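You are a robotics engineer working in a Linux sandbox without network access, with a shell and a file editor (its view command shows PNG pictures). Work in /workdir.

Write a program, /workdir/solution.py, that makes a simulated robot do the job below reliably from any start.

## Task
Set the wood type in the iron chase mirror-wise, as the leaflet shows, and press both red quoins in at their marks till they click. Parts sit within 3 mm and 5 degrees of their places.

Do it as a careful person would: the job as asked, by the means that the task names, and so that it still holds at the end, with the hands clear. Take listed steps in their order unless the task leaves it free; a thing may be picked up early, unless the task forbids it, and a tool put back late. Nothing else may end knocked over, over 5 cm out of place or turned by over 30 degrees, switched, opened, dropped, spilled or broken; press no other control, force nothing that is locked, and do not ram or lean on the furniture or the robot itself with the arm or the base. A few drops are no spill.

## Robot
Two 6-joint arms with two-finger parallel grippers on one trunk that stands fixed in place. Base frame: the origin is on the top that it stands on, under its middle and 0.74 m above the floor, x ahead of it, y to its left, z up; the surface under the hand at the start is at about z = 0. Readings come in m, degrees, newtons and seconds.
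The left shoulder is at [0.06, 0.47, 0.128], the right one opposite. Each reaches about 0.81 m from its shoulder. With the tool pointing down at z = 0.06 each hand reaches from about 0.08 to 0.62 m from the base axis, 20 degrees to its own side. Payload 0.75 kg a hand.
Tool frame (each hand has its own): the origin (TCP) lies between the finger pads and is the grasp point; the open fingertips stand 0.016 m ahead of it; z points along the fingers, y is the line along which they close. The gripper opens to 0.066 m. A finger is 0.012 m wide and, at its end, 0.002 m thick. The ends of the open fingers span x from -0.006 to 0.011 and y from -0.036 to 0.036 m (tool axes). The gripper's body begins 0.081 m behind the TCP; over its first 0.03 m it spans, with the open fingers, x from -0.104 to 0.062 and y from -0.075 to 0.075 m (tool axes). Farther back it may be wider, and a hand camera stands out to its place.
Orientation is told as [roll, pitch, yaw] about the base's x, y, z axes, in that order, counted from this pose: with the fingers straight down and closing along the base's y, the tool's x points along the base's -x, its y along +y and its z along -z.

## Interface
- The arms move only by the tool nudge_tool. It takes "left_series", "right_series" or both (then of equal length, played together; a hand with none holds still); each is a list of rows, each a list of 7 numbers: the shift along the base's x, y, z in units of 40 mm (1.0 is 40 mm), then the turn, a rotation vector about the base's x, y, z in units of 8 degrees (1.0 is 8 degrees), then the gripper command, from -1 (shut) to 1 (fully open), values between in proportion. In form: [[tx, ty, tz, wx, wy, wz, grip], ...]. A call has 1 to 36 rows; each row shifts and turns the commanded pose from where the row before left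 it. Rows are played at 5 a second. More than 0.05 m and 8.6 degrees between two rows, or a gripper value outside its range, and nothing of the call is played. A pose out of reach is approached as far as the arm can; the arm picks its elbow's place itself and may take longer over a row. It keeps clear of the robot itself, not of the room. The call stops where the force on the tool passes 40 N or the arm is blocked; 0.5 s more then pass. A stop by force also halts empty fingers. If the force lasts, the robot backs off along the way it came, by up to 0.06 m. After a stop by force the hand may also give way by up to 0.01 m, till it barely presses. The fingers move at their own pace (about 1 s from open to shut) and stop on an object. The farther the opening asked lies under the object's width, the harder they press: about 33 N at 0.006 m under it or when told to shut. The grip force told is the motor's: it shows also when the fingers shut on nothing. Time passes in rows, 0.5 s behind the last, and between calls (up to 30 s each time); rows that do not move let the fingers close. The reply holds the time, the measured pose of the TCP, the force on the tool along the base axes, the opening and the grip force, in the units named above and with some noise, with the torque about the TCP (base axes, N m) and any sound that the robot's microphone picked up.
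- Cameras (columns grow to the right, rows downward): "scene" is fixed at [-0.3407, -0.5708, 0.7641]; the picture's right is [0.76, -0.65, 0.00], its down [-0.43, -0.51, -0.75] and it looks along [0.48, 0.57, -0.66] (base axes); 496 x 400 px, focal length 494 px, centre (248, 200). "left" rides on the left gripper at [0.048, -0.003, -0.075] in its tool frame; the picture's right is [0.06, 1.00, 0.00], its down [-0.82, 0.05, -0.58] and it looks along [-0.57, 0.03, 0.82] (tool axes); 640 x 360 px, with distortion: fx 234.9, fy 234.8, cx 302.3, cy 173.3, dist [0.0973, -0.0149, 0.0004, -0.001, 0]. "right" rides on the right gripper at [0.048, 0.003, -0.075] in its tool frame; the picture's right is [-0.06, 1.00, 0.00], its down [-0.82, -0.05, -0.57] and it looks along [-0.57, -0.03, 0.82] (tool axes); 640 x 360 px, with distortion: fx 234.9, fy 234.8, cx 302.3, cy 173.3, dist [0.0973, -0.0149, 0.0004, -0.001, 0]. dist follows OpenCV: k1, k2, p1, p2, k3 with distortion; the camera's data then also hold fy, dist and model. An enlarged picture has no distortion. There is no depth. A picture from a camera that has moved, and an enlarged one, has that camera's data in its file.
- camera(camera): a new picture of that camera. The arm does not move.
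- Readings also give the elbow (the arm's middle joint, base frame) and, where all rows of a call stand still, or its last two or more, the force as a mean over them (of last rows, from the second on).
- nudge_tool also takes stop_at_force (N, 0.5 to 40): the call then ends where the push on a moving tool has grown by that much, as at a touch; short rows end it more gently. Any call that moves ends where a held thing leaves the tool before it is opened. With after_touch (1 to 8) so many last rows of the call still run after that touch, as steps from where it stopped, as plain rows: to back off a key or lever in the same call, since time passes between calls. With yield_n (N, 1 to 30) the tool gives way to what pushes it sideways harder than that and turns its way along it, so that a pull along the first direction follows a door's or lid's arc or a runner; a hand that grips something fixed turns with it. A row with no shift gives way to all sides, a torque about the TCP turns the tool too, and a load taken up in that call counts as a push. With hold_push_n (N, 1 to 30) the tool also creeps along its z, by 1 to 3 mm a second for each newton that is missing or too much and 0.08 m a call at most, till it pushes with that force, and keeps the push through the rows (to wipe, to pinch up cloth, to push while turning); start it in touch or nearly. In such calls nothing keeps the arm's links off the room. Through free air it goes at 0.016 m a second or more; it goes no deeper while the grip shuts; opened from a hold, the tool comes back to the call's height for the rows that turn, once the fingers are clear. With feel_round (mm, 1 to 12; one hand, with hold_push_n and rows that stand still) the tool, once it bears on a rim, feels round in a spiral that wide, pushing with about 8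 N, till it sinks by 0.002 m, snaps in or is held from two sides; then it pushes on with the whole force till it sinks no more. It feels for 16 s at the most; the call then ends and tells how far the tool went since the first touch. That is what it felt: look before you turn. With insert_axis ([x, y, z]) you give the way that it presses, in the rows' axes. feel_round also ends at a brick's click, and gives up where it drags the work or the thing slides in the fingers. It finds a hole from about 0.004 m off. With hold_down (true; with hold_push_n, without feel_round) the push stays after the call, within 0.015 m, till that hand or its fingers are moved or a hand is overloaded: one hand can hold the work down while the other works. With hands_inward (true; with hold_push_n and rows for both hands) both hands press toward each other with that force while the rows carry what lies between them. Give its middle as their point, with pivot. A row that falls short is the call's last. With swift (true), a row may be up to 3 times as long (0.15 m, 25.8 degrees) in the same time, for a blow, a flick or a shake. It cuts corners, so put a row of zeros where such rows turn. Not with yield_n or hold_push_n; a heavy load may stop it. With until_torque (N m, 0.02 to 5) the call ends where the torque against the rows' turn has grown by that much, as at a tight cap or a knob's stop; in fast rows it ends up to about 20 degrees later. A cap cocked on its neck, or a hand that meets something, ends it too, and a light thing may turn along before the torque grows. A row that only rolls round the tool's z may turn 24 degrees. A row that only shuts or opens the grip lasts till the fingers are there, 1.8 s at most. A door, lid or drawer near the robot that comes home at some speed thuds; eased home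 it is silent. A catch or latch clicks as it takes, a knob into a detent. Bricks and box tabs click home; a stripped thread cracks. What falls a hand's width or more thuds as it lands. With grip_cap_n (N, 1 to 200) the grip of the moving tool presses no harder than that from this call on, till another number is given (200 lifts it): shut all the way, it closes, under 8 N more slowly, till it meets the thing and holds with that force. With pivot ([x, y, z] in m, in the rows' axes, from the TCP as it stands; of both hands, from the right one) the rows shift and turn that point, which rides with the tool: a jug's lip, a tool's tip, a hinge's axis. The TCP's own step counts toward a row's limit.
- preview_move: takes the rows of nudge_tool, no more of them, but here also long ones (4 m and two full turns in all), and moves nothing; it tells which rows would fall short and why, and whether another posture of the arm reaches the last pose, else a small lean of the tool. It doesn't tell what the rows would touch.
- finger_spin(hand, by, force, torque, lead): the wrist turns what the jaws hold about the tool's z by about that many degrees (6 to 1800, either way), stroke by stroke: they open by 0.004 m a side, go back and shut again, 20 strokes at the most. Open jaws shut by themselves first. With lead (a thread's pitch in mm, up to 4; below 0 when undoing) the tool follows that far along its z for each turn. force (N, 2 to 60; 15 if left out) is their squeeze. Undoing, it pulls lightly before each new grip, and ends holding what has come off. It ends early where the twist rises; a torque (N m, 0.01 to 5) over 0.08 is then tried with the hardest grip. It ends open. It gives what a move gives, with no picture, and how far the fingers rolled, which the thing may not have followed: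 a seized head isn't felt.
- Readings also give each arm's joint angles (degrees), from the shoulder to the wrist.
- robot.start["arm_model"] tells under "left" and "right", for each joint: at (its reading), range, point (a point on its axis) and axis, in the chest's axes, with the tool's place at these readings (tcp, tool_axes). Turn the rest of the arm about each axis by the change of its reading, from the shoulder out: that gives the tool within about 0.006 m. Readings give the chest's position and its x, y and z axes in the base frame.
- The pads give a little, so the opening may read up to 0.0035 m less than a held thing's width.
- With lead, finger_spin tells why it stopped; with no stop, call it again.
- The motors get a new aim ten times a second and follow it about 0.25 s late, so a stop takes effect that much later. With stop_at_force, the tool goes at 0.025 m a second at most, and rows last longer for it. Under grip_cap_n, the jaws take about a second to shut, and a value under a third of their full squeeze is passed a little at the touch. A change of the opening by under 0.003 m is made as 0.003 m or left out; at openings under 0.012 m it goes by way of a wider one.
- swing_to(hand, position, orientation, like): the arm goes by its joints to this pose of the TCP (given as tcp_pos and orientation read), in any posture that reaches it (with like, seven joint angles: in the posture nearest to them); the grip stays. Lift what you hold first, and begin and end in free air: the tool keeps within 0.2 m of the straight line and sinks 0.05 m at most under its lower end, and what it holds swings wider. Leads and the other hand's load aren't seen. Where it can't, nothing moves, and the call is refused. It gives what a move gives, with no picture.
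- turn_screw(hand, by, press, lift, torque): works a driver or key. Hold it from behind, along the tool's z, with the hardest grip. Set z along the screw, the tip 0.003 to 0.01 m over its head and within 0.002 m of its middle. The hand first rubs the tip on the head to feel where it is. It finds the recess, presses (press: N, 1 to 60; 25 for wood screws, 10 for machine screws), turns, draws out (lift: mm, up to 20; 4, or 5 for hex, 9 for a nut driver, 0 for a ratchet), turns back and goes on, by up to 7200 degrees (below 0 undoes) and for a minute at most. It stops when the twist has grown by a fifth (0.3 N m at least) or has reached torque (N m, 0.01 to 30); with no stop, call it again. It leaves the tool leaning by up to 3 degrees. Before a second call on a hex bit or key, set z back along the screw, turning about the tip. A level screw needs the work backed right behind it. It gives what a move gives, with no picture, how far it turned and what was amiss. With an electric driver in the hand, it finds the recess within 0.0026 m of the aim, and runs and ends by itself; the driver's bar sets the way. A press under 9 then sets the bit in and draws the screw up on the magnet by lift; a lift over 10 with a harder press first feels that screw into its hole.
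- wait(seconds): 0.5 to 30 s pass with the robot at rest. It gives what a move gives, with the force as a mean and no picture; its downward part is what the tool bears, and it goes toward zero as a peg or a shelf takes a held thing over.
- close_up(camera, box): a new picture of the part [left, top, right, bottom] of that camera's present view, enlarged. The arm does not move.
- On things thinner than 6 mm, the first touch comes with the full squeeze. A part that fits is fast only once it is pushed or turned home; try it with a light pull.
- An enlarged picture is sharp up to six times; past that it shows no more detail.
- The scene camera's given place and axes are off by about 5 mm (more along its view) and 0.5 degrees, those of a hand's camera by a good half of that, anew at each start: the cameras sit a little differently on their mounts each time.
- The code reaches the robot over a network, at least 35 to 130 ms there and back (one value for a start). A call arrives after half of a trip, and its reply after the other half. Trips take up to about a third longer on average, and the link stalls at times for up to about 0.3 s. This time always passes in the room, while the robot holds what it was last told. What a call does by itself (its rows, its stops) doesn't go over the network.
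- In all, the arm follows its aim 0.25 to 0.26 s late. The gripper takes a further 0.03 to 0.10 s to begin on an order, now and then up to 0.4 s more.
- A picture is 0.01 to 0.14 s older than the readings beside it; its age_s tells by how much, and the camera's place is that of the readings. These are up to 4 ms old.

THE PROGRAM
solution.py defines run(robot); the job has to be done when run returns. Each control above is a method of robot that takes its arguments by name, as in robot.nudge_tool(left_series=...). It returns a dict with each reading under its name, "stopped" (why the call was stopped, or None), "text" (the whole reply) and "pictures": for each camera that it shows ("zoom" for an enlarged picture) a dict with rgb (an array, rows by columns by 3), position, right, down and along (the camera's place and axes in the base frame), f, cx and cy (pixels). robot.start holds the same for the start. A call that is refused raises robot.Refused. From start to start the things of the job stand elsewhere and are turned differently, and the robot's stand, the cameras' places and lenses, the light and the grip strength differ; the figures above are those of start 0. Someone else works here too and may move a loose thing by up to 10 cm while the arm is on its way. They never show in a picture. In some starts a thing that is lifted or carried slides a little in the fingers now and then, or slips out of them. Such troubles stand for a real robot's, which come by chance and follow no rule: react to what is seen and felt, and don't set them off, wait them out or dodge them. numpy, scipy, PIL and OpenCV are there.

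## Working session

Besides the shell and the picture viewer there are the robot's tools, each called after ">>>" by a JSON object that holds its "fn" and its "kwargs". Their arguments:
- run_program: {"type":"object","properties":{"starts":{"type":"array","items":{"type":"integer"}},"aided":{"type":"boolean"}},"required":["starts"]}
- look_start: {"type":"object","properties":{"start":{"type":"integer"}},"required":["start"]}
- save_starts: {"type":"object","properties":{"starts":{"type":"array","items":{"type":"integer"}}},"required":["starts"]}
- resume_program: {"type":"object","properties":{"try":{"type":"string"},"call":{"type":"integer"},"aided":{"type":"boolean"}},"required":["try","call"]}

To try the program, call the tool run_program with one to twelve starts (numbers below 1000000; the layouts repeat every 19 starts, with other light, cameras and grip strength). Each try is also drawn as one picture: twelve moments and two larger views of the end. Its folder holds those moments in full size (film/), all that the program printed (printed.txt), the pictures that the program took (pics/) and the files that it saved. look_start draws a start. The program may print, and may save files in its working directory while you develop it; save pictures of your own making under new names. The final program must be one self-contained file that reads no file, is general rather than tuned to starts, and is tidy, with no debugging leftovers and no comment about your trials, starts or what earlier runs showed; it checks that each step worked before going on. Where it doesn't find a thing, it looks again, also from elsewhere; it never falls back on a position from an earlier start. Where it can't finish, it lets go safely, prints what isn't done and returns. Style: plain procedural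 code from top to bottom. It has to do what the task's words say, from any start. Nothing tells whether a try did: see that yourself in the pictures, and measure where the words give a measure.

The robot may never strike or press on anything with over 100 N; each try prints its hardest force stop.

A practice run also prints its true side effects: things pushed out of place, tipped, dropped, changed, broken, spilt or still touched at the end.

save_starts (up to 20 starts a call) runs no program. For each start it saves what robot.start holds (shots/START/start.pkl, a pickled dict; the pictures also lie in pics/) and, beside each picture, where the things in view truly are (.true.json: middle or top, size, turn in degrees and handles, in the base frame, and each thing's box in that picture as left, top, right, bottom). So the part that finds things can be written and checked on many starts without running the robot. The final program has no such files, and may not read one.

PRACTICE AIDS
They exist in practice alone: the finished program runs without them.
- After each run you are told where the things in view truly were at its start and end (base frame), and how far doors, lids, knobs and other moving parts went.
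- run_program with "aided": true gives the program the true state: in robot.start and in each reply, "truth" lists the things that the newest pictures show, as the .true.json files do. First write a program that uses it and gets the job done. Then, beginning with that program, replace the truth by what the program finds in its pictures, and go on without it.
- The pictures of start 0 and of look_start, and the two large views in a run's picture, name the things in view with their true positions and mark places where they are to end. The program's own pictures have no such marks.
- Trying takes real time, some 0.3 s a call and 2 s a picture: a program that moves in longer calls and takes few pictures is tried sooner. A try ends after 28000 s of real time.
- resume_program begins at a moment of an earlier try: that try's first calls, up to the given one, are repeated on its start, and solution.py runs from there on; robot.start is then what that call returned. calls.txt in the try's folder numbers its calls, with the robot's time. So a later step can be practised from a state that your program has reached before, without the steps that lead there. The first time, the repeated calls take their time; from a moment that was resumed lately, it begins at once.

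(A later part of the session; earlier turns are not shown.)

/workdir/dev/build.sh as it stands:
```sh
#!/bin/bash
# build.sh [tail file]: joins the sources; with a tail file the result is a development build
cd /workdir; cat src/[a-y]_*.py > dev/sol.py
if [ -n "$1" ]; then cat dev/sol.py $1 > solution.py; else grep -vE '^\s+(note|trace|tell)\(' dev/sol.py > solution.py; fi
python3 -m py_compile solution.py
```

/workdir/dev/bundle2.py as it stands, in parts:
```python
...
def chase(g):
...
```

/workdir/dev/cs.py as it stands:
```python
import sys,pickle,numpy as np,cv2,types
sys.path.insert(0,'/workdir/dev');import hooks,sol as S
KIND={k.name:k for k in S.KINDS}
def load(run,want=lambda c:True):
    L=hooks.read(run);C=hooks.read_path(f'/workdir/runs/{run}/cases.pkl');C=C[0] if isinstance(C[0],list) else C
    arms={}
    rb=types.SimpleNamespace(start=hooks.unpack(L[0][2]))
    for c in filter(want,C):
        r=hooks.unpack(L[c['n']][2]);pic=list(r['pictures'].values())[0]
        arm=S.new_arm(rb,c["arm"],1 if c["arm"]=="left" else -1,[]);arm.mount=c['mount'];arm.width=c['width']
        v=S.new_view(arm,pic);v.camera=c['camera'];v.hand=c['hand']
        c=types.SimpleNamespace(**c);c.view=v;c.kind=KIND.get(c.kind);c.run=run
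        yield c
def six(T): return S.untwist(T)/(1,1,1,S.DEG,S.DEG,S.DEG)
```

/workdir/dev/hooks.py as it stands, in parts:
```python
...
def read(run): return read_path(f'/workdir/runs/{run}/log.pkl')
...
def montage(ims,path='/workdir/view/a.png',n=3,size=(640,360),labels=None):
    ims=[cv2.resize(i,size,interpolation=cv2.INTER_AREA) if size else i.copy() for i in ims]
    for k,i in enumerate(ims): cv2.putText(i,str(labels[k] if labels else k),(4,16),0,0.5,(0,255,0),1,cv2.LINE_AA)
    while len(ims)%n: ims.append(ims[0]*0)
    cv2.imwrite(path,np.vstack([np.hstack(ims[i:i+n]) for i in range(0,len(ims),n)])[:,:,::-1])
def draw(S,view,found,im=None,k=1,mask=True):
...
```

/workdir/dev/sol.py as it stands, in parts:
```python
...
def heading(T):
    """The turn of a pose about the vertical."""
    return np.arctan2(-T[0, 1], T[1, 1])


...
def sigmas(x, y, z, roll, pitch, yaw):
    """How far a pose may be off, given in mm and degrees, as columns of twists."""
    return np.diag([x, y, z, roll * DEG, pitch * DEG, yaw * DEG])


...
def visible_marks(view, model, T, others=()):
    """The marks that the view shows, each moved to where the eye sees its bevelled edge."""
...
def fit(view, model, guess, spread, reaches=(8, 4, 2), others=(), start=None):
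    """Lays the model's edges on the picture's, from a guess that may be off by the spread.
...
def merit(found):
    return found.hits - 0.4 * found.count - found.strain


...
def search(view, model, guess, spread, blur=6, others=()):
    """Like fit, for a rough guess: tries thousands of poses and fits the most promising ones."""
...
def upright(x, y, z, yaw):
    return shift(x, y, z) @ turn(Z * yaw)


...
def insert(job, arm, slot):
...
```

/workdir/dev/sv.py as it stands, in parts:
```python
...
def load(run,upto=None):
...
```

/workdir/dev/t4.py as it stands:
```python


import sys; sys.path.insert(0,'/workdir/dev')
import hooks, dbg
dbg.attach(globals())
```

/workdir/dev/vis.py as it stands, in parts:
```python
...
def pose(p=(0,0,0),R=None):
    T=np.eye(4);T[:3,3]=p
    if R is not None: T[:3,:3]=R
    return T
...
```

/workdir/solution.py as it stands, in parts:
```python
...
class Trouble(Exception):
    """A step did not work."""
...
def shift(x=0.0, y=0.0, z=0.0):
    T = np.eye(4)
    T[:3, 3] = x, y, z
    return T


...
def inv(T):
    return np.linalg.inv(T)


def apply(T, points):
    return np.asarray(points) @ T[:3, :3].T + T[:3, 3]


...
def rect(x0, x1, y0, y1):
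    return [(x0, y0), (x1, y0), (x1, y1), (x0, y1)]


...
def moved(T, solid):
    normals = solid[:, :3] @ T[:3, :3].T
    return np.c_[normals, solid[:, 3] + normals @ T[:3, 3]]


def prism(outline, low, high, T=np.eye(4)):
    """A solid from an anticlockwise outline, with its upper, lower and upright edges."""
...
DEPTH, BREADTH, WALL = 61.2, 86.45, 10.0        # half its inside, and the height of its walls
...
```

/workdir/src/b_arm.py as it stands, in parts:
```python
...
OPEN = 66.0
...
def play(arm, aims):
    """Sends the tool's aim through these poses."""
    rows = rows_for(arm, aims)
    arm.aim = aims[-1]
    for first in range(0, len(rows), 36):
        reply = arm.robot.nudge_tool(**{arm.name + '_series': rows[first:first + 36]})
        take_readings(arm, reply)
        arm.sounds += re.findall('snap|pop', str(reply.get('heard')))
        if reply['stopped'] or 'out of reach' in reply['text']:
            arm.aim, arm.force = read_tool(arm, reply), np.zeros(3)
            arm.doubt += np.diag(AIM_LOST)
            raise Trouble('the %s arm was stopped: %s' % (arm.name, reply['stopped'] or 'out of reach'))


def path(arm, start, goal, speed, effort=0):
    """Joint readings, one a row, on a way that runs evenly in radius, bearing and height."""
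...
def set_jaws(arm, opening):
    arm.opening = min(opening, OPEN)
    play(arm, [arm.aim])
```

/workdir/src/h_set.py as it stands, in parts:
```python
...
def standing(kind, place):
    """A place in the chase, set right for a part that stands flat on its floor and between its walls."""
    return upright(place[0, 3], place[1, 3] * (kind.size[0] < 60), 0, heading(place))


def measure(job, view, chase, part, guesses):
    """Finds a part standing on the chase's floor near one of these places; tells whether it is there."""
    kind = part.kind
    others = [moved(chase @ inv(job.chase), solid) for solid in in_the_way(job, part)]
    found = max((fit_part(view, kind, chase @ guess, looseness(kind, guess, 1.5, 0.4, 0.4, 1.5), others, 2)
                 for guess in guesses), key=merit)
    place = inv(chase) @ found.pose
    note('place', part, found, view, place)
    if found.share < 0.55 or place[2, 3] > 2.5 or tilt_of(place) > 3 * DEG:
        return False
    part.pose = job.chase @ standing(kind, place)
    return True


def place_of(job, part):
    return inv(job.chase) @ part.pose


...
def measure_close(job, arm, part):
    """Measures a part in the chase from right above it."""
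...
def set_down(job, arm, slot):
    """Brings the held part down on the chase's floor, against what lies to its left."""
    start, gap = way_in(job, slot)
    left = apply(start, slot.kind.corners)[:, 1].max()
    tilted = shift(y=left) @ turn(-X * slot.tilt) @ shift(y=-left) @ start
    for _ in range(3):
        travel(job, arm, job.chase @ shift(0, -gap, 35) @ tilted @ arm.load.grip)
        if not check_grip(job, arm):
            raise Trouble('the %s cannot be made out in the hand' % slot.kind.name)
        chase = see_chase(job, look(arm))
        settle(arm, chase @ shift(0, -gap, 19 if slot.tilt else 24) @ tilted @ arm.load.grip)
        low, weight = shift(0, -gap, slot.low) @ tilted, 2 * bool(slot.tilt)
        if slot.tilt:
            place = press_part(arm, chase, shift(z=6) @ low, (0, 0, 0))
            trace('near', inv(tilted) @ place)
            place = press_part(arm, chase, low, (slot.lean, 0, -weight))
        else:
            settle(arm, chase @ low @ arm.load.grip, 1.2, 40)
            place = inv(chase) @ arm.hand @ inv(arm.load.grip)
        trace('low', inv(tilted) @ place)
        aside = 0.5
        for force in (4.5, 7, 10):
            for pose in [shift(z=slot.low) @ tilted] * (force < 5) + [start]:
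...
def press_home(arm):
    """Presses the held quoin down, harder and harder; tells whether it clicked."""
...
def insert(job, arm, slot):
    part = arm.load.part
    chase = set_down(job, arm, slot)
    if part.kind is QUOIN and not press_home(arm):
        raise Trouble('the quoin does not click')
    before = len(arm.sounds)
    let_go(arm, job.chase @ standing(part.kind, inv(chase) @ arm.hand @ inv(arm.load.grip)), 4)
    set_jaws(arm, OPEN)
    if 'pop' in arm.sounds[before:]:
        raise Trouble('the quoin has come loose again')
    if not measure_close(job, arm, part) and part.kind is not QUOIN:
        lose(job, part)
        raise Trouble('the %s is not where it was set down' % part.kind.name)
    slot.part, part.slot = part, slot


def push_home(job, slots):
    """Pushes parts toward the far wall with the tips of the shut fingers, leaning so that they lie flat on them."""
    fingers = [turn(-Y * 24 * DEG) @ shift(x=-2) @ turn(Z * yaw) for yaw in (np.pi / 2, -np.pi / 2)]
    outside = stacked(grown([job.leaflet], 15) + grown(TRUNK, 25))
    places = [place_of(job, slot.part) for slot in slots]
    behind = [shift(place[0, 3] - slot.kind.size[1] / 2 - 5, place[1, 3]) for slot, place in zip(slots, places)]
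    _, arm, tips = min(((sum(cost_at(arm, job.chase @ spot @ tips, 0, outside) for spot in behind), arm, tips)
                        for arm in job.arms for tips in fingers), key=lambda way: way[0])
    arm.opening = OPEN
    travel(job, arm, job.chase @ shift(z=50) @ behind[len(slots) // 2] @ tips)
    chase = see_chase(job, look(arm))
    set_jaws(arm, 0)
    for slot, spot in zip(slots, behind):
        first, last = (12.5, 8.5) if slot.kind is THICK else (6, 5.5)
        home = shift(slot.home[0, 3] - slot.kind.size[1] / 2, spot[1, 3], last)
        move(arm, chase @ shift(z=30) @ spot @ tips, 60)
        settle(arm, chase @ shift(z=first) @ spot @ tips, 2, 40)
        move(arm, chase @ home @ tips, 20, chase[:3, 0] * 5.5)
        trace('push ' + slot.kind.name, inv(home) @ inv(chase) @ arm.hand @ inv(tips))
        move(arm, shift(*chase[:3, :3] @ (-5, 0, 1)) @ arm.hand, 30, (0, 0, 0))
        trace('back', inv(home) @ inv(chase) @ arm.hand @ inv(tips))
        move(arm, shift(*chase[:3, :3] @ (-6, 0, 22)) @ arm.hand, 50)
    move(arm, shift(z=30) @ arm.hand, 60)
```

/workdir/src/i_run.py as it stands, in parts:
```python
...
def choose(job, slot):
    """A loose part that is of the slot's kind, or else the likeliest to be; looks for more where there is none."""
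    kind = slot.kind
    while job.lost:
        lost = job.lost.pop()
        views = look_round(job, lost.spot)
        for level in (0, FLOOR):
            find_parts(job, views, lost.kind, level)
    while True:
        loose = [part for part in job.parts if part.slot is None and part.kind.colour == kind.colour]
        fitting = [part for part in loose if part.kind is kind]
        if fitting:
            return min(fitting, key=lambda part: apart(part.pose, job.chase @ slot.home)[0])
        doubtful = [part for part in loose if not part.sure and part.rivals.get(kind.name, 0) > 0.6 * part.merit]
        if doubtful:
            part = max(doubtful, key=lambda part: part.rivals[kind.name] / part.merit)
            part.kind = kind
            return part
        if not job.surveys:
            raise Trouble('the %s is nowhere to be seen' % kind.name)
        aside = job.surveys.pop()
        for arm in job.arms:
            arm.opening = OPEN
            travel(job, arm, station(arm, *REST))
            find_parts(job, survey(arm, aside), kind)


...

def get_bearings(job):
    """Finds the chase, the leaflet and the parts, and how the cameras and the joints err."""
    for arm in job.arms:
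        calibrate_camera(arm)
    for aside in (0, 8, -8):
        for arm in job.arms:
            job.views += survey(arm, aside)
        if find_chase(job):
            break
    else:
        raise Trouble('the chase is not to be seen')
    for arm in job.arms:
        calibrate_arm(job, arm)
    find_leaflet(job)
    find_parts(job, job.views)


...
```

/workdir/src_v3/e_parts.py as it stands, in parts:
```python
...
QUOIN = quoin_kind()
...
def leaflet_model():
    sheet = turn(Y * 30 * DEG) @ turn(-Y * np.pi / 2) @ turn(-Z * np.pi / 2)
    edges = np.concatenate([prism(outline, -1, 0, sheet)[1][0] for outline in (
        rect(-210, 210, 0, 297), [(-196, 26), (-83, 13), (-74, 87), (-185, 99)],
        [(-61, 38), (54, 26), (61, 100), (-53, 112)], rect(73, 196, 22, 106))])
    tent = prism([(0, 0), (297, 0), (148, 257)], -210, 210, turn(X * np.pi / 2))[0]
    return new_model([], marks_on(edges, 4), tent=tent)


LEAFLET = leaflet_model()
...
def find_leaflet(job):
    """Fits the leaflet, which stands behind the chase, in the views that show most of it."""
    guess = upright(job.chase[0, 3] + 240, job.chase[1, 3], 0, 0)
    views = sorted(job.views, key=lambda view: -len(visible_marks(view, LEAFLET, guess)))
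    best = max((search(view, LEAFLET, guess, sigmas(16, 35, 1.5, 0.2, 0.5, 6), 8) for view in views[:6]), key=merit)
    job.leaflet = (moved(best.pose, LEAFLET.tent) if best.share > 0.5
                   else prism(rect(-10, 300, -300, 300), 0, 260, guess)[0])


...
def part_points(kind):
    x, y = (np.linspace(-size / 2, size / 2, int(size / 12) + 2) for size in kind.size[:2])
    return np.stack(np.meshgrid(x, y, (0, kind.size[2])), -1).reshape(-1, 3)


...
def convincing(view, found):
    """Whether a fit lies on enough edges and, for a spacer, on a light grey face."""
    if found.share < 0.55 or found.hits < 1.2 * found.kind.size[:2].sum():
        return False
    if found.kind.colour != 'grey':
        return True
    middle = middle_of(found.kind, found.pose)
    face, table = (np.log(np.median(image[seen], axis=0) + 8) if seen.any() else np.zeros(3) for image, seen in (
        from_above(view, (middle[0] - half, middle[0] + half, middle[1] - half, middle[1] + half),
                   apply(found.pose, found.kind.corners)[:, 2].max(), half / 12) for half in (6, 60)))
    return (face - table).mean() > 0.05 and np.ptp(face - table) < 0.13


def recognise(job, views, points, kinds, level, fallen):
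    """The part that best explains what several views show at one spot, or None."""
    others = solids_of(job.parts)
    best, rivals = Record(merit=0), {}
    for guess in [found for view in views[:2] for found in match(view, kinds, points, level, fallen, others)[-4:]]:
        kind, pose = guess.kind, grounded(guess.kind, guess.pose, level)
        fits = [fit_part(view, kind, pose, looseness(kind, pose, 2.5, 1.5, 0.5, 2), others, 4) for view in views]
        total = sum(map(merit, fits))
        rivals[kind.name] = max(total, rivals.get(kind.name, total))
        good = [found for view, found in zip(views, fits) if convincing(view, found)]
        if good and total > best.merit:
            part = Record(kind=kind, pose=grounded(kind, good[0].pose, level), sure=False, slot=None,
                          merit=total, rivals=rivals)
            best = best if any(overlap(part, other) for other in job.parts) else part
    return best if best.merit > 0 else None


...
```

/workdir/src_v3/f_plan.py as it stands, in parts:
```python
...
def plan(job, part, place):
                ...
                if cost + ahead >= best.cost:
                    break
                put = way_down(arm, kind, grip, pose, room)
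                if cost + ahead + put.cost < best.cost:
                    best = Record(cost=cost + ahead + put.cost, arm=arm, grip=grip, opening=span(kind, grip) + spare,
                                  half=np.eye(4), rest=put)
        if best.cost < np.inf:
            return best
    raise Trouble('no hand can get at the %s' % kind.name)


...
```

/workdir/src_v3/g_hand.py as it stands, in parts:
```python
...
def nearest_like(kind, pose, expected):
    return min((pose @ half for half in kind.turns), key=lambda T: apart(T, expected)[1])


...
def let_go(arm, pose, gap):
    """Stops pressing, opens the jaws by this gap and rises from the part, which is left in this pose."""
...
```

```bash
cd /workdir; cat dev/sv.py; python3 - <<'EOF'
import pickle,numpy as np
np.set_printoptions(precision=2,suppress=True,linewidth=200)
import glob
for f in sorted(glob.glob('runs/023_*/bearings.pkl')):
    b=pickle.load(open(f,'rb'));L=b['leaflet']
    print(f[5:17],b['chase'][:2,3],len(L),L[2] if len(L)==5 else L[3],L[3:5,3] if len(L)==5 else '',len(b['parts']))
EOF
```

```text
import sys,pickle,numpy as np,cv2,types,time
sys.path.insert(0,'/workdir/dev');import hooks,sol as S
from cs import six,KIND
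def kind_of(name):
    if 'ampersand' in name: return S.TYPE['&']
    if 'letter' in name: return S.TYPE[name.split()[1].upper()]
    return KIND.get(name,S.QUOIN)
def load(run,upto=None):
    L=hooks.read(run);B=pickle.load(open(f'/workdir/runs/{run}/bearings.pkl','rb'))
    rb=types.SimpleNamespace(start=hooks.unpack(L[0][2]))
    arms={n:S.new_arm(rb,n,s,[]) for n,s in(('left',1),('right',-1))}
    for n,a in arms.items(): a.mount,a.offset=B['arms'][n];a.width=66
    job=S.Record(arms=list(arms.values()),chase=B['chase'],leaflet=B['leaflet'],parts=[],lost=[],views=[],dice=np.random.default_rng(0),L=L,arm=arms,B=B)
    cams=[n for n in range(1,B['n']+1) if L[n][0]=='camera']
    first={s:[n for n in cams if L[n][1]['camera']==s] for s in arms}
    # the survey: 18 pictures in a row from the left, then 18 from the right
    names=[L[n][1]['camera'][0] for n in cams];k=''.join(names).index('l'*18+'r'*18)
    for n in cams[k:k+36]: job.views.append(view(job,n))
    job.truth={}
    for n in range(cams[k],cams[k+35]+1):
        for o in L[n][2].get('truth',[]): job.truth[(o['name'],tuple(o['centre']))]=o
    job.truth=list(job.truth.values())
    return job
def view(job,n):
    name,k,r=job.L[n];v=S.new_view(job.arm[k['camera']],list(hooks.unpack(r)['pictures'].values())[0]);v.n=n
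    return v
RUNS=[f'018_start{s}' for s in range(2,14)]
023_start1/b [286.91   2.36] 5 [  -0.86    0.04    0.5  -448.16] [205.57 214.43] 19
023_start10/ [283.69   2.46] 5 [  -0.85   -0.15    0.5  -457.47] [286.7 133.3] 19
023_start11/ [ 282.57 -100.45] 5 [  -0.86   -0.      0.5  -452.93] [286.84 133.16] 20
023_start12/ [292.39 -98.79] 5 [  -0.87    0.14    0.48 -471.48] [108.58 311.42] 19
023_start13/ [284.81  -6.07] 5 [  -0.86    0.06    0.51 -446.39] [212.88 207.12] 19
023_start14/ [286.1   -1.91] 5 [  -0.86   -0.06    0.5  -445.63] [318.64 101.36] 19
023_start4/b [290.02   2.42] 5 [  -0.87    0.04    0.5  -474.04] [214.82 205.18] 19
023_start5/b [290.02  53.48] 5 [  -0.87    0.      0.5  -444.43] [114.14 305.86] 19
023_start7/b [285.     0.12] 5 [  -0.86    0.08    0.5  -473.14] [185.7 234.3] 19
023_start9/b [ 288.1  -101.72] 5 [  -0.86   -0.07    0.51 -456.1 ] [420.3  -0.3] 20
```

View /workdir/shots/9/pics/000_scene.png

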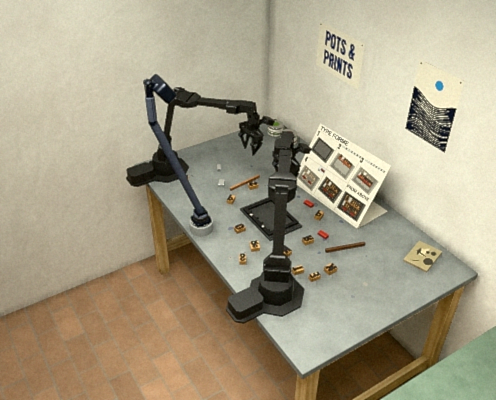

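```bash
cd /workdir; cat > dev/lf.py <<'EOF'
import sys;sys.path.insert(0,'/workdir/dev')
from sv import *
import json
ims=[];labels=[]
for run in sys.argv[1:]:
    job=load(run)
    guess = S.upright(job.chase[0, 3] + 240, job.chase[1, 3], 0, 0)
    views = sorted(job.views, key=lambda view: -len(S.visible_marks(view, S.LEAFLET, guess)))
    fits=[(S.search(view, S.LEAFLET, guess, S.sigmas(16, 35, 1.5, 0.2, 0.5, 6), 8),view) for view in views[:6]]
    print(run,job.chase[:2,3].round(),' | '.join('%d %.2f %s'%(len(f.marks),f.share,' '.join('%.0f'%v for v in (f.pose[0,3],f.pose[1,3],S.heading(f.pose)/S.DEG))) for f,v in fits))
    f,v=max(fits,key=lambda x:S.merit(x[0]))
    ims.append(hooks.draw(S,v,f,mask=False));labels.append(run)
hooks.montage(ims,n=2,labels=labels)
EOF
python3 dev/lf.py 023_start9 023_start12 023_start14 023_start11; python3 -c "
import json
d=json.load(open('/workdir/shots/9/pics/000_scene.true.json'));print(type(d),[t.get('what',t.get('name')) for t in (d if isinstance(d,list) else d[list(d)[0]])])" 2>&1 | cut -c1-600
```

```text
023_start9 [ 288. -102.] 418 0.50 546 -135 5 | 298 0.63 548 -164 5 | 316 0.61 550 -153 4 | 292 0.39 549 -131 3 | 305 0.40 549 -143 4 | 194 0.53 549 -153 5
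023_start12 [292. -99.] 414 0.42 548 -6 -15 | 211 0.71 546 14 -9 | 300 0.36 535 -95 -14 | 256 0.34 521 -108 -0 | 263 0.22 515 -126 -9 | 212 0.36 532 -59 -11
023_start14 [286.  -2.] 325 0.48 529 -90 2 | 380 0.64 525 -71 4 | 217 0.62 522 -89 4 | 253 0.44 549 -23 -4 | 174 0.62 531 -84 4 | 288 0.60 534 -54 4
023_start11 [ 283. -100.] 383 0.63 526 -76 0 | 262 0.68 528 -79 0 | 209 0.52 538 -85 -1 | 230 0.70 527 -78 0 | 238 0.59 534 -87 0 | 234 0.60 522 -73 -1
Traceback (most recent call last):
  File "<string>", line 3, in <module>
    d=json.load(open('/workdir/shots/9/pics/000_scene.true.json'));print(type(d),[t.get('what',t.get('name')) for t in (d if isinstance(d,list) else d[list(d)[0]])])
                                                                                                                        ^^^^^^^^^^^^^^^^^^^^^^^^^^^^^^^^^^^^^^^^^^
TypeError: 'float' object is not iterable
```

View /workdir/view/a.png

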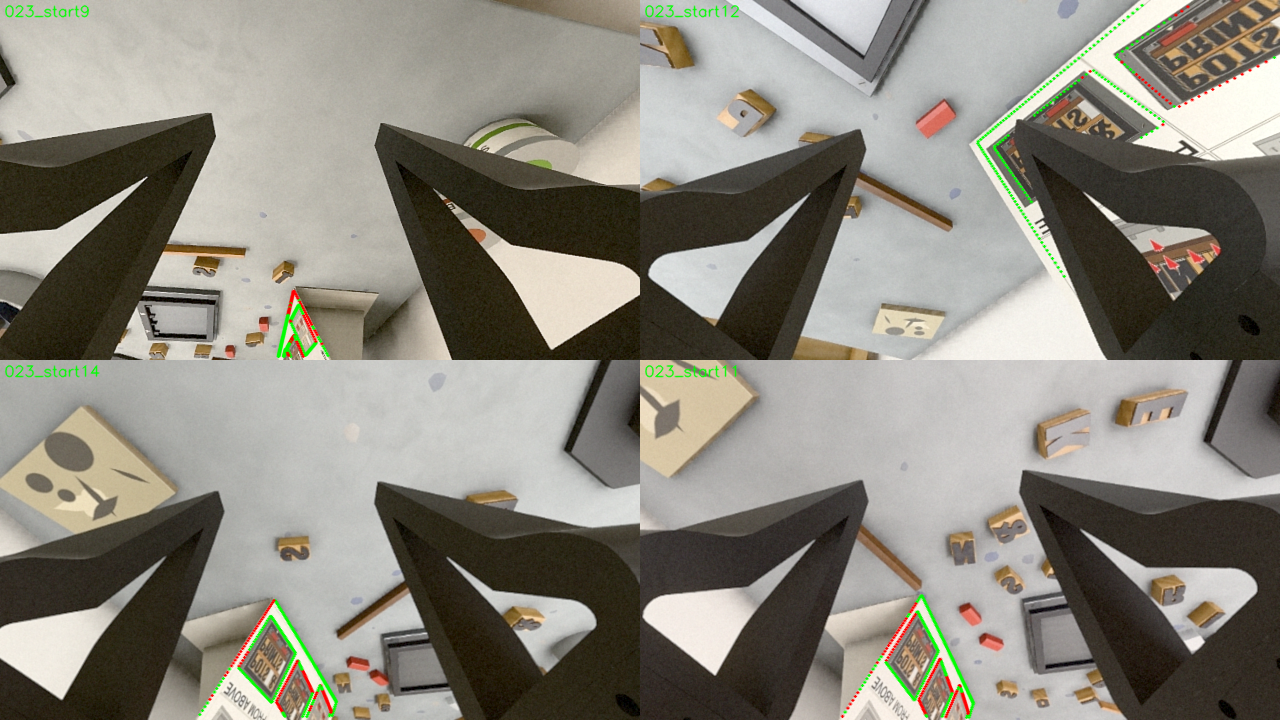

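```bash
cd /workdir; python3 - <<'EOF'
import json
for s in range(19):
    d=json.load(open('/workdir/shots/%d/pics/000_scene.true.json'%s))
    if s==0: print(d.keys())
    L=[v for v in d.values() if isinstance(v,list) and v and isinstance(v[0],dict)][0]
    if s==0: print([t['name'] for t in L]); print(L[0])
    print(s,[(t['name'][:8],t.get('centre'),t.get('turn_deg',t.get('yaw_deg'))) for t in L if not any(w in t['name'] for w in('letter','spacer','reglet','quoin','ampers'))])
EOF
```

```text
dict_keys(['time_s', 'things'])
['letter p block', 'letter o block', 'letter t block', 'letter s block', 'wide spacer', 'ampersand block', 'thin reglet', 'letter p block', 'letter r block', 'letter i block', 'letter n block', 'letter t block', 'letter s block', 'narrow spacer', 'thick reglet', 'wedge quoin']
{'name': 'letter p block', 'centre': [0.109, -0.023, 0.012], 'size': [0.028, 0.042, 0.023], 'yaw': 157.0, 'tilt': 0, 'foot_top_z': [0.0, 0.023], 'box': [232, 229, 250, 252]}
0 []
1 []
2 []
3 []
4 []
5 []
6 []
7 []
8 []
9 []
10 []
11 []
12 []
13 []
14 []
15 []
16 []
17 []
18 []
```

```bash
cd /workdir; cat > dev/lf.py <<'EOF'
import sys;sys.path.insert(0,'/workdir/dev')
from sv import *
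import json
ims=[];labels=[]
def p3(T): return ' '.join('%.0f'%v for v in (T[0,3],T[1,3],S.heading(T)/S.DEG))
for run in sys.argv[1:]:
    job=load(run);t=time.time()
    guess = S.upright(job.chase[0, 3] + 240, job.chase[1, 3]/2, 0, 0)
    views = sorted(job.views, key=lambda view: -len(S.visible_marks(view, S.LEAFLET, guess)))[:10]
    poses=[S.search(view, S.LEAFLET, guess, S.sigmas(16, 50, 1.5, 0.2, 0.5, 6), 8).pose for view in views]
    def fits(pose): return [S.fit(view,S.LEAFLET,pose,S.sigmas(3,3,1.5,0.3,0.5,0.7),(6,4,2)) for view in views]
    res=sorted(((sum(map(S.merit,F)),k,F) for k,F in enumerate(map(fits,poses))),key=lambda r:-r[0])
    print(run,job.chase[:2,3].round(),' | '.join('%.0f: %s'%(m,p3(poses[k])) for m,k,F in res[:5]),'share %.2f'%(sum(f.hits for f in res[0][2])/sum(f.count for f in res[0][2])),'t %.0f'%(time.time()-t),flush=True)
EOF
python3 dev/lf.py 023_start{9,12,14,11,1,4,5,7,10,13} 021_start{0,3,6,8} 018_start2
```

```text
023_start9 [ 288. -102.] 528: 541 -144 5 | 261: 544 -144 4 | 258: 550 -153 4 | 242: 548 -164 5 | -12: 543 -117 5 share 0.63 t 4
023_start12 [292. -99.] 455: 534 0 -10 | 442: 543 16 -9 | 388: 535 -10 -9 | 379: 531 12 -10 | 351: 546 14 -9 share 0.61 t 3
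023_start14 [286.  -2.] 424: 522 -89 4 | 379: 525 -71 4 | 348: 531 -84 4 | 222: 526 -69 3 | 119: 530 -91 2 share 0.60 t 3
023_start11 [ 283. -100.] 444: 522 -73 -1 | 431: 525 -71 -0 | 429: 529 -74 0 | 368: 533 -77 0 | 330: 531 -70 0 share 0.64 t 3
023_start1 [287.   2.] 521: 521 13 -3 | 497: 522 10 -3 | 341: 527 18 -3 | 326: 528 19 -3 | 253: 519 -20 -3 share 0.65 t 4
023_start4 [290.   2.] 473: 546 -19 -1 | 445: 545 -31 -3 | 437: 547 -26 -2 | 401: 548 -18 -2 | 395: 546 -27 -2 share 0.61 t 3
023_start5 [290.  53.] 587: 516 96 -0 | 540: 519 83 0 | 477: 520 105 0 | 422: 528 99 0 | 165: 526 40 -0 share 0.70 t 3
023_start7 [285.   0.] 344: 548 -55 -5 | 310: 550 -36 -5 | 281: 549 -32 -6 | 276: 549 -29 -6 | 261: 549 -30 -6 share 0.61 t 3
023_start10 [284.   2.] 600: 538 9 9 | 545: 539 22 10 | 499: 533 15 10 | 439: 539 23 10 | 361: 541 24 9 share 0.69 t 3
023_start13 [285.  -6.] 483: 517 -20 -4 | 447: 516 -52 -4 | 426: 525 -24 -4 | 395: 524 -22 -4 | 380: 526 -22 -5 share 0.64 t 3
021_start0 [283.   4.] 529: 527 9 -7 | 527: 535 16 -7 | 521: 528 16 -7 | 496: 535 14 -7 | 485: 532 25 -6 share 0.66 t 3
021_start3 [287.   3.] 419: 519 25 -0 | 362: 519 40 -0 | 349: 520 13 -1 | 333: 517 -2 -0 | 330: 521 4 -0 share 0.60 t 4
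021_start6 [293. -50.] 483: 544 -96 -9 | 406: 546 -94 -9 | 309: 540 -93 -9 | 263: 544 -123 -8 | 217: 549 -111 -9 share 0.63 t 4
021_start8 [289.  -5.] 716: 543 36 7 | 682: 540 46 8 | 655: 546 35 8 | 430: 554 32 8 | 353: 549 0 6 share 0.72 t 4
018_start2 [287.   2.] 497: 542 56 4 | 469: 553 58 4 | 463: 552 57 4 | 421: 552 58 5 | 341: 544 71 2 share 0.67 t 4
```

```bash
cd /workdir; python3 - <<'EOF'
def sub(f,a,b):
    s=open(f).read(); assert s.count(a)==1,(f,a,s.count(a)); open(f,'w').write(s.replace(a,b))
sub('src/e_parts.py',"""    \"\"\"Fits the leaflet, which stands behind the chase, in the views that show most of it.\"\"\"
    guess = upright(job.chase[0, 3] + 240, job.chase[1, 3], 0, 0)
    views = sorted(job.views, key=lambda view: -len(visible_marks(view, LEAFLET, guess)))
    best = max((search(view, LEAFLET, guess, sigmas(16, 35, 1.5, 0.2, 0.5, 6), 8) for view in views[:6]), key=merit)
    job.leaflet = (moved(best.pose, LEAFLET.tent) if best.share > 0.5
                   else prism(rect(-10, 300, -300, 300), 0, 260, guess)[0])
""","""    \"\"\"Seeks the leaflet behind the chase; where the views do not agree on it, all that ground is kept clear.\"\"\"
    def support(pose):
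        return sum(merit(fit(view, LEAFLET, pose, sigmas(3, 3, 1.5, 0.3, 0.5, 0.7), (6, 4, 2))) for view in views)

    guess = upright(job.chase[0, 3] + 240, job.chase[1, 3] / 2, 0, 0)
    views = sorted(job.views, key=lambda view: -len(visible_marks(view, LEAFLET, guess)))[:10]
    best = max((search(view, LEAFLET, guess, sigmas(16, 50, 1.5, 0.2, 0.5, 6), 8).pose for view in views), key=support)
    job.leaflet = (moved(best, LEAFLET.tent) if support(best) > 100
                   else prism(rect(-10, 300, -300, 300), 0, 260, guess)[0])
""")
sub('src/e_parts.py',"(148, 257)], -210, 210, turn","(148, 257)], -222, 222, turn")
sub('src/e_parts.py',"""sure=False, slot=None,
                          merit=total""","""sure=False, barred=False, slot=None,
                          merit=total""")
sub('src/f_plan.py',"""    raise Trouble('no hand can get at""","""    part.barred = True
    raise Trouble('no hand can get at""")
sub('src/i_run.py',"if part.slot is None and part.kind.colour == kind.colour]","if not (part.slot or part.barred) and part.kind.colour == kind.colour]")
sub('src/g_hand.py',"found.hits < 1.2 * found.kind.size[:2].sum():","found.hits < min(1.2 * found.kind.size[:2].sum(), 120):")
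sub('src/h_set.py',"""    if part.kind is QUOIN and not press_home(arm):
        raise Trouble('the quoin does not click')
    before = len(arm.sounds)
    let_go(arm, job.chase @ standing(part.kind, inv(chase) @ arm.hand @ inv(arm.load.grip)), 4)
    set_jaws(arm, OPEN)
    if 'pop' in arm.sounds[before:]:
        raise Trouble('the quoin has come loose again')
    if not measure_close(job, arm, part) and part.kind is not QUOIN:
""","""    place = standing(part.kind, inv(chase) @ arm.hand @ inv(arm.load.grip))
    if part.kind is QUOIN:
        press_home(arm)
        place = nearest_like(QUOIN, slot.home, place)
    before = len(arm.sounds)
    let_go(arm, job.chase @ place, 4)
    set_jaws(arm, OPEN)
    if 'pop' in arm.sounds[before:]:
        raise Trouble('the quoin has come loose again')
    if part.kind is not QUOIN and not measure_close(job, arm, part):
""")
sub('src/h_set.py',"""harder and harder; tells whether it clicked.\"\"\"""","""harder and harder, till it clicks.\"\"\"""")
sub('src/h_set.py',"""            return True
    return False


def insert""","""            return
    raise Trouble('the quoin does not click')


def insert""")
sub('src/h_set.py',"""    places = [place_of(job, slot.part) for slot in slots]
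    behind = [shift(place[0, 3] - slot.kind.size[1] / 2 - 5, place[1, 3]) for slot, place in zip(slots, places)]
""","""    forme = np.concatenate([apply(place_of(job, part), part_points(part.kind)) for part in job.parts if part.slot])
    lanes = [np.clip(place_of(job, slot.part)[1, 3], 13 - BREADTH, BREADTH - 13) for slot in slots]
    behind = [shift(forme[abs(forme[:, 1] - y) < 10, 0].min() - 5, y) for y in lanes]
""")
sub('src/i_run.py',"""    try:
        get_bearings(job)
    except Trouble as trouble:
        print('Not done, no part is set: %s.' % trouble)
        return
""","""    for _ in range(3):
        try:
            get_bearings(job)
            break
        except Trouble as trouble:
            job.trouble = trouble
    else:
        print('Not done, no part is set: %s.' % job.trouble)
        return
""")
sub('src/b_arm.py',"""    arm.aim = aims[-1]
    for first in range(0, len(rows), 36):
        reply = arm.robot.nudge_tool(**{arm.name + '_series': rows[first:first + 36]})
""","""    for first in range(0, len(rows), 36):
        try:
            reply = arm.robot.nudge_tool(**{arm.name + '_series': rows[first:first + 36]})
        except arm.robot.Refused as refusal:
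            raise Trouble('a move of the %s arm was refused: %s' % (arm.name, refusal))
        arm.aim = aims[-1]
""")
EOF
dev/build.sh; wc solution.py
```

```text
 1777 11629 84381 solution.py
```

>>> {"fn": "run_program", "kwargs": {"starts": [9]}}

```text
start 9: the program ran to its end; ended at 1578 s after 881 calls; force stops 0; side effects: none; picture: runs/024_start9/film.png
truly, at the start (base frame, m): letter p block middle [0.47, -0.204, 0.012], turned 119.0 degrees; letter o block middle [0.132, -0.094, 0.012], turned 89.0 degrees; letter t block middle [0.197, -0.422, 0.012], turned 80.0 degrees; letter s block middle [0.341, 0.128, 0.012], turned -98.0 degrees; wide spacer middle [0.228, 0.226, 0.008], turned -39.0 degrees; ampersand block middle [0.128, -0.219, 0.012], turned 158.0 degrees; thin reglet middle [0.324, 0.172, 0.008], turned -175.0 degrees; letter p block middle [0.201, 0.094, 0.012], turned 128.0 degrees; letter r block middle [0.333, -0.306, 0.012], turned 85.0 degrees; letter n block middle [0.217, -0.311, 0.012], turned 9.0 degrees; letter t block middle [0.488, 0.134, 0.012], turned -24.0 degrees; letter s block middle [0.047, -0.256, 0.012], turned 150.0 degrees; narrow spacer middle [0.279, 0.341, 0.008], turned -28.0 degrees; thick reglet middle [0.439, -0.417, 0.008], turned -18.0 degrees; wedge quoin middle [0.482, -0.113, 0.008], turned 102.0 degrees; wedge quoin middle [0.409, -0.309, 0.008], turned 102.0 degrees
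truly, at the end (base frame, m): letter p block middle [0.325, -0.172, 0.024], turned -90.0 degrees; letter o block middle [0.325, -0.142, 0.024], turned 90.0 degrees; letter t block middle [0.274, -0.069, 0.024], turned -90.0 degrees; letter s block middle [0.325, -0.089, 0.024], turned -90.0 degrees; wide spacer middle [0.325, -0.063, 0.02], turned -90.0 degrees; ampersand block middle [0.325, -0.032, 0.024], turned -90.0 degrees; thin reglet middle [0.3, -0.1, 0.02], turned -90.0 degrees; letter p block middle [0.274, -0.172, 0.024], turned -90.0 degrees; letter r block middle [0.274, -0.143, 0.024], turned -90.0 degrees; letter i block middle [0.274, -0.121, 0.024], turned -90.0 degrees; letter n block middle [0.274, -0.098, 0.024], turned -90.0 degrees; letter t block middle [0.325, -0.114, 0.024], turned -90.0 degrees; letter s block middle [0.274, -0.043, 0.024], turned -90.0 degrees; narrow spacer middle [0.274, -0.022, 0.02], turned -90.0 degrees; thick reglet middle [0.247, -0.1, 0.02], turned 90.0 degrees; wedge quoin middle [0.232, -0.055, 0.023], turned 90.0 degrees
The forme is set, and both quoins have clicked home.
```

View /workdir/runs/024_start9/film.png

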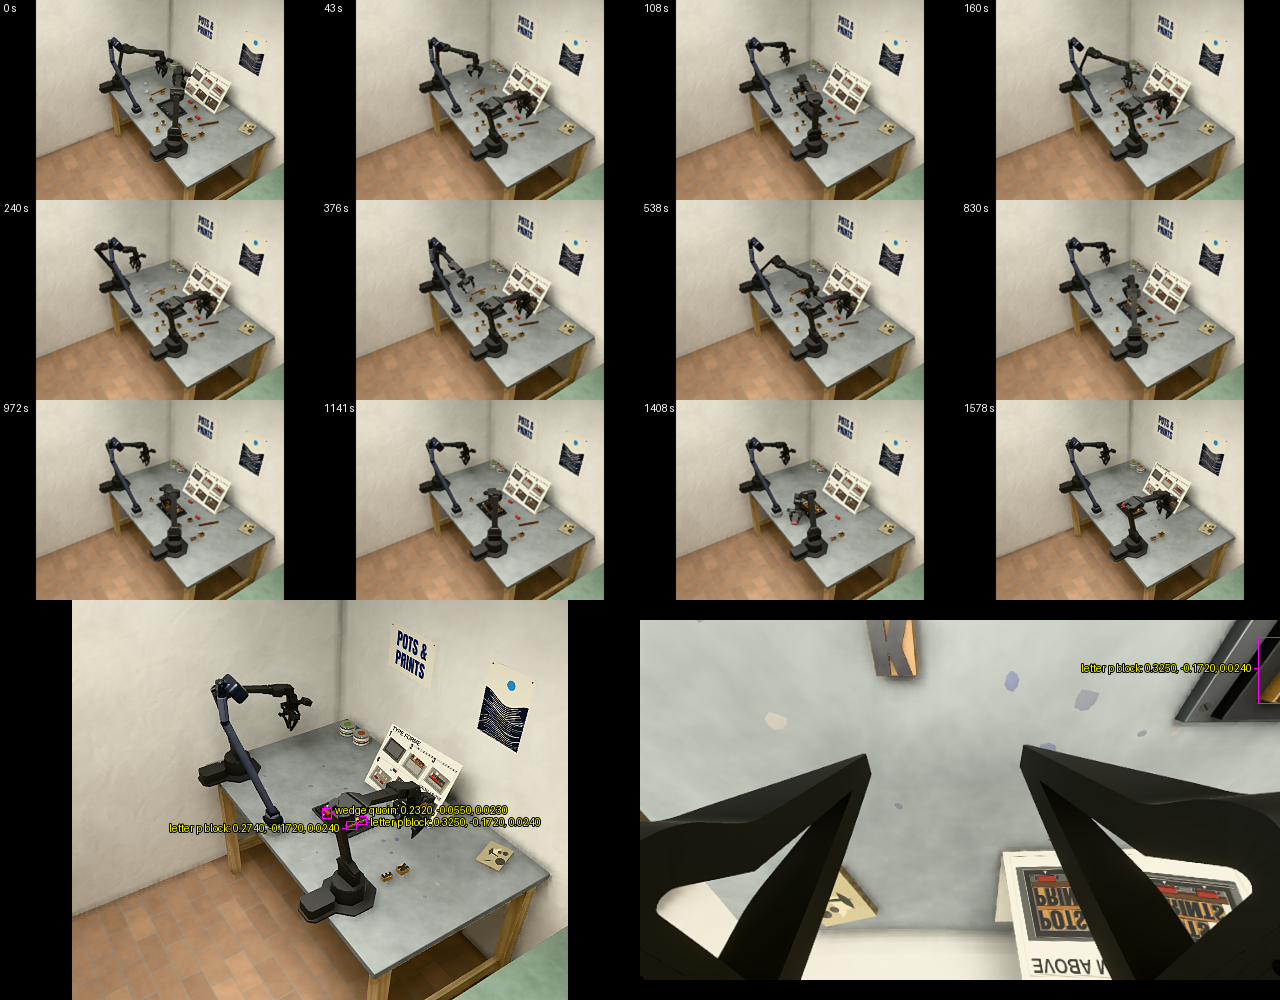

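```bash
cd /workdir; cp solution.py fallback_v1.py; dev/build.sh dev/t4.py; cat dev/t5.py
```

```text
import sys; sys.path.insert(0,'/workdir/dev')
import hooks, dbg
def after_resume(job):
    sounds=[]
    for a in job.arms: a.sounds=sounds
    slots=job.stages[1].slots
    for force in (2.5,4,5.5,7,9,12):
        for slot in (slots if force==2.5 else [slots[0],slots[4],slots[5]]):
            print('force',force,slot.kind.name)
            push_home(job,[slot],force,LEAN)
            slot.part.pose = shift(*job.chase[:3, 0] * shortfall(job, slot)) @ slot.part.pose
            arm=min(job.arms,key=lambda a:a.opening)
            set_jaws(arm,OPEN)
            if not measure_close(job,arm,slot.part): print('GONE');return
LEAN=23
dbg.attach(globals(), resume=lambda robot: '/workdir/runs/019_start2/jobs/0478.pkl')
```

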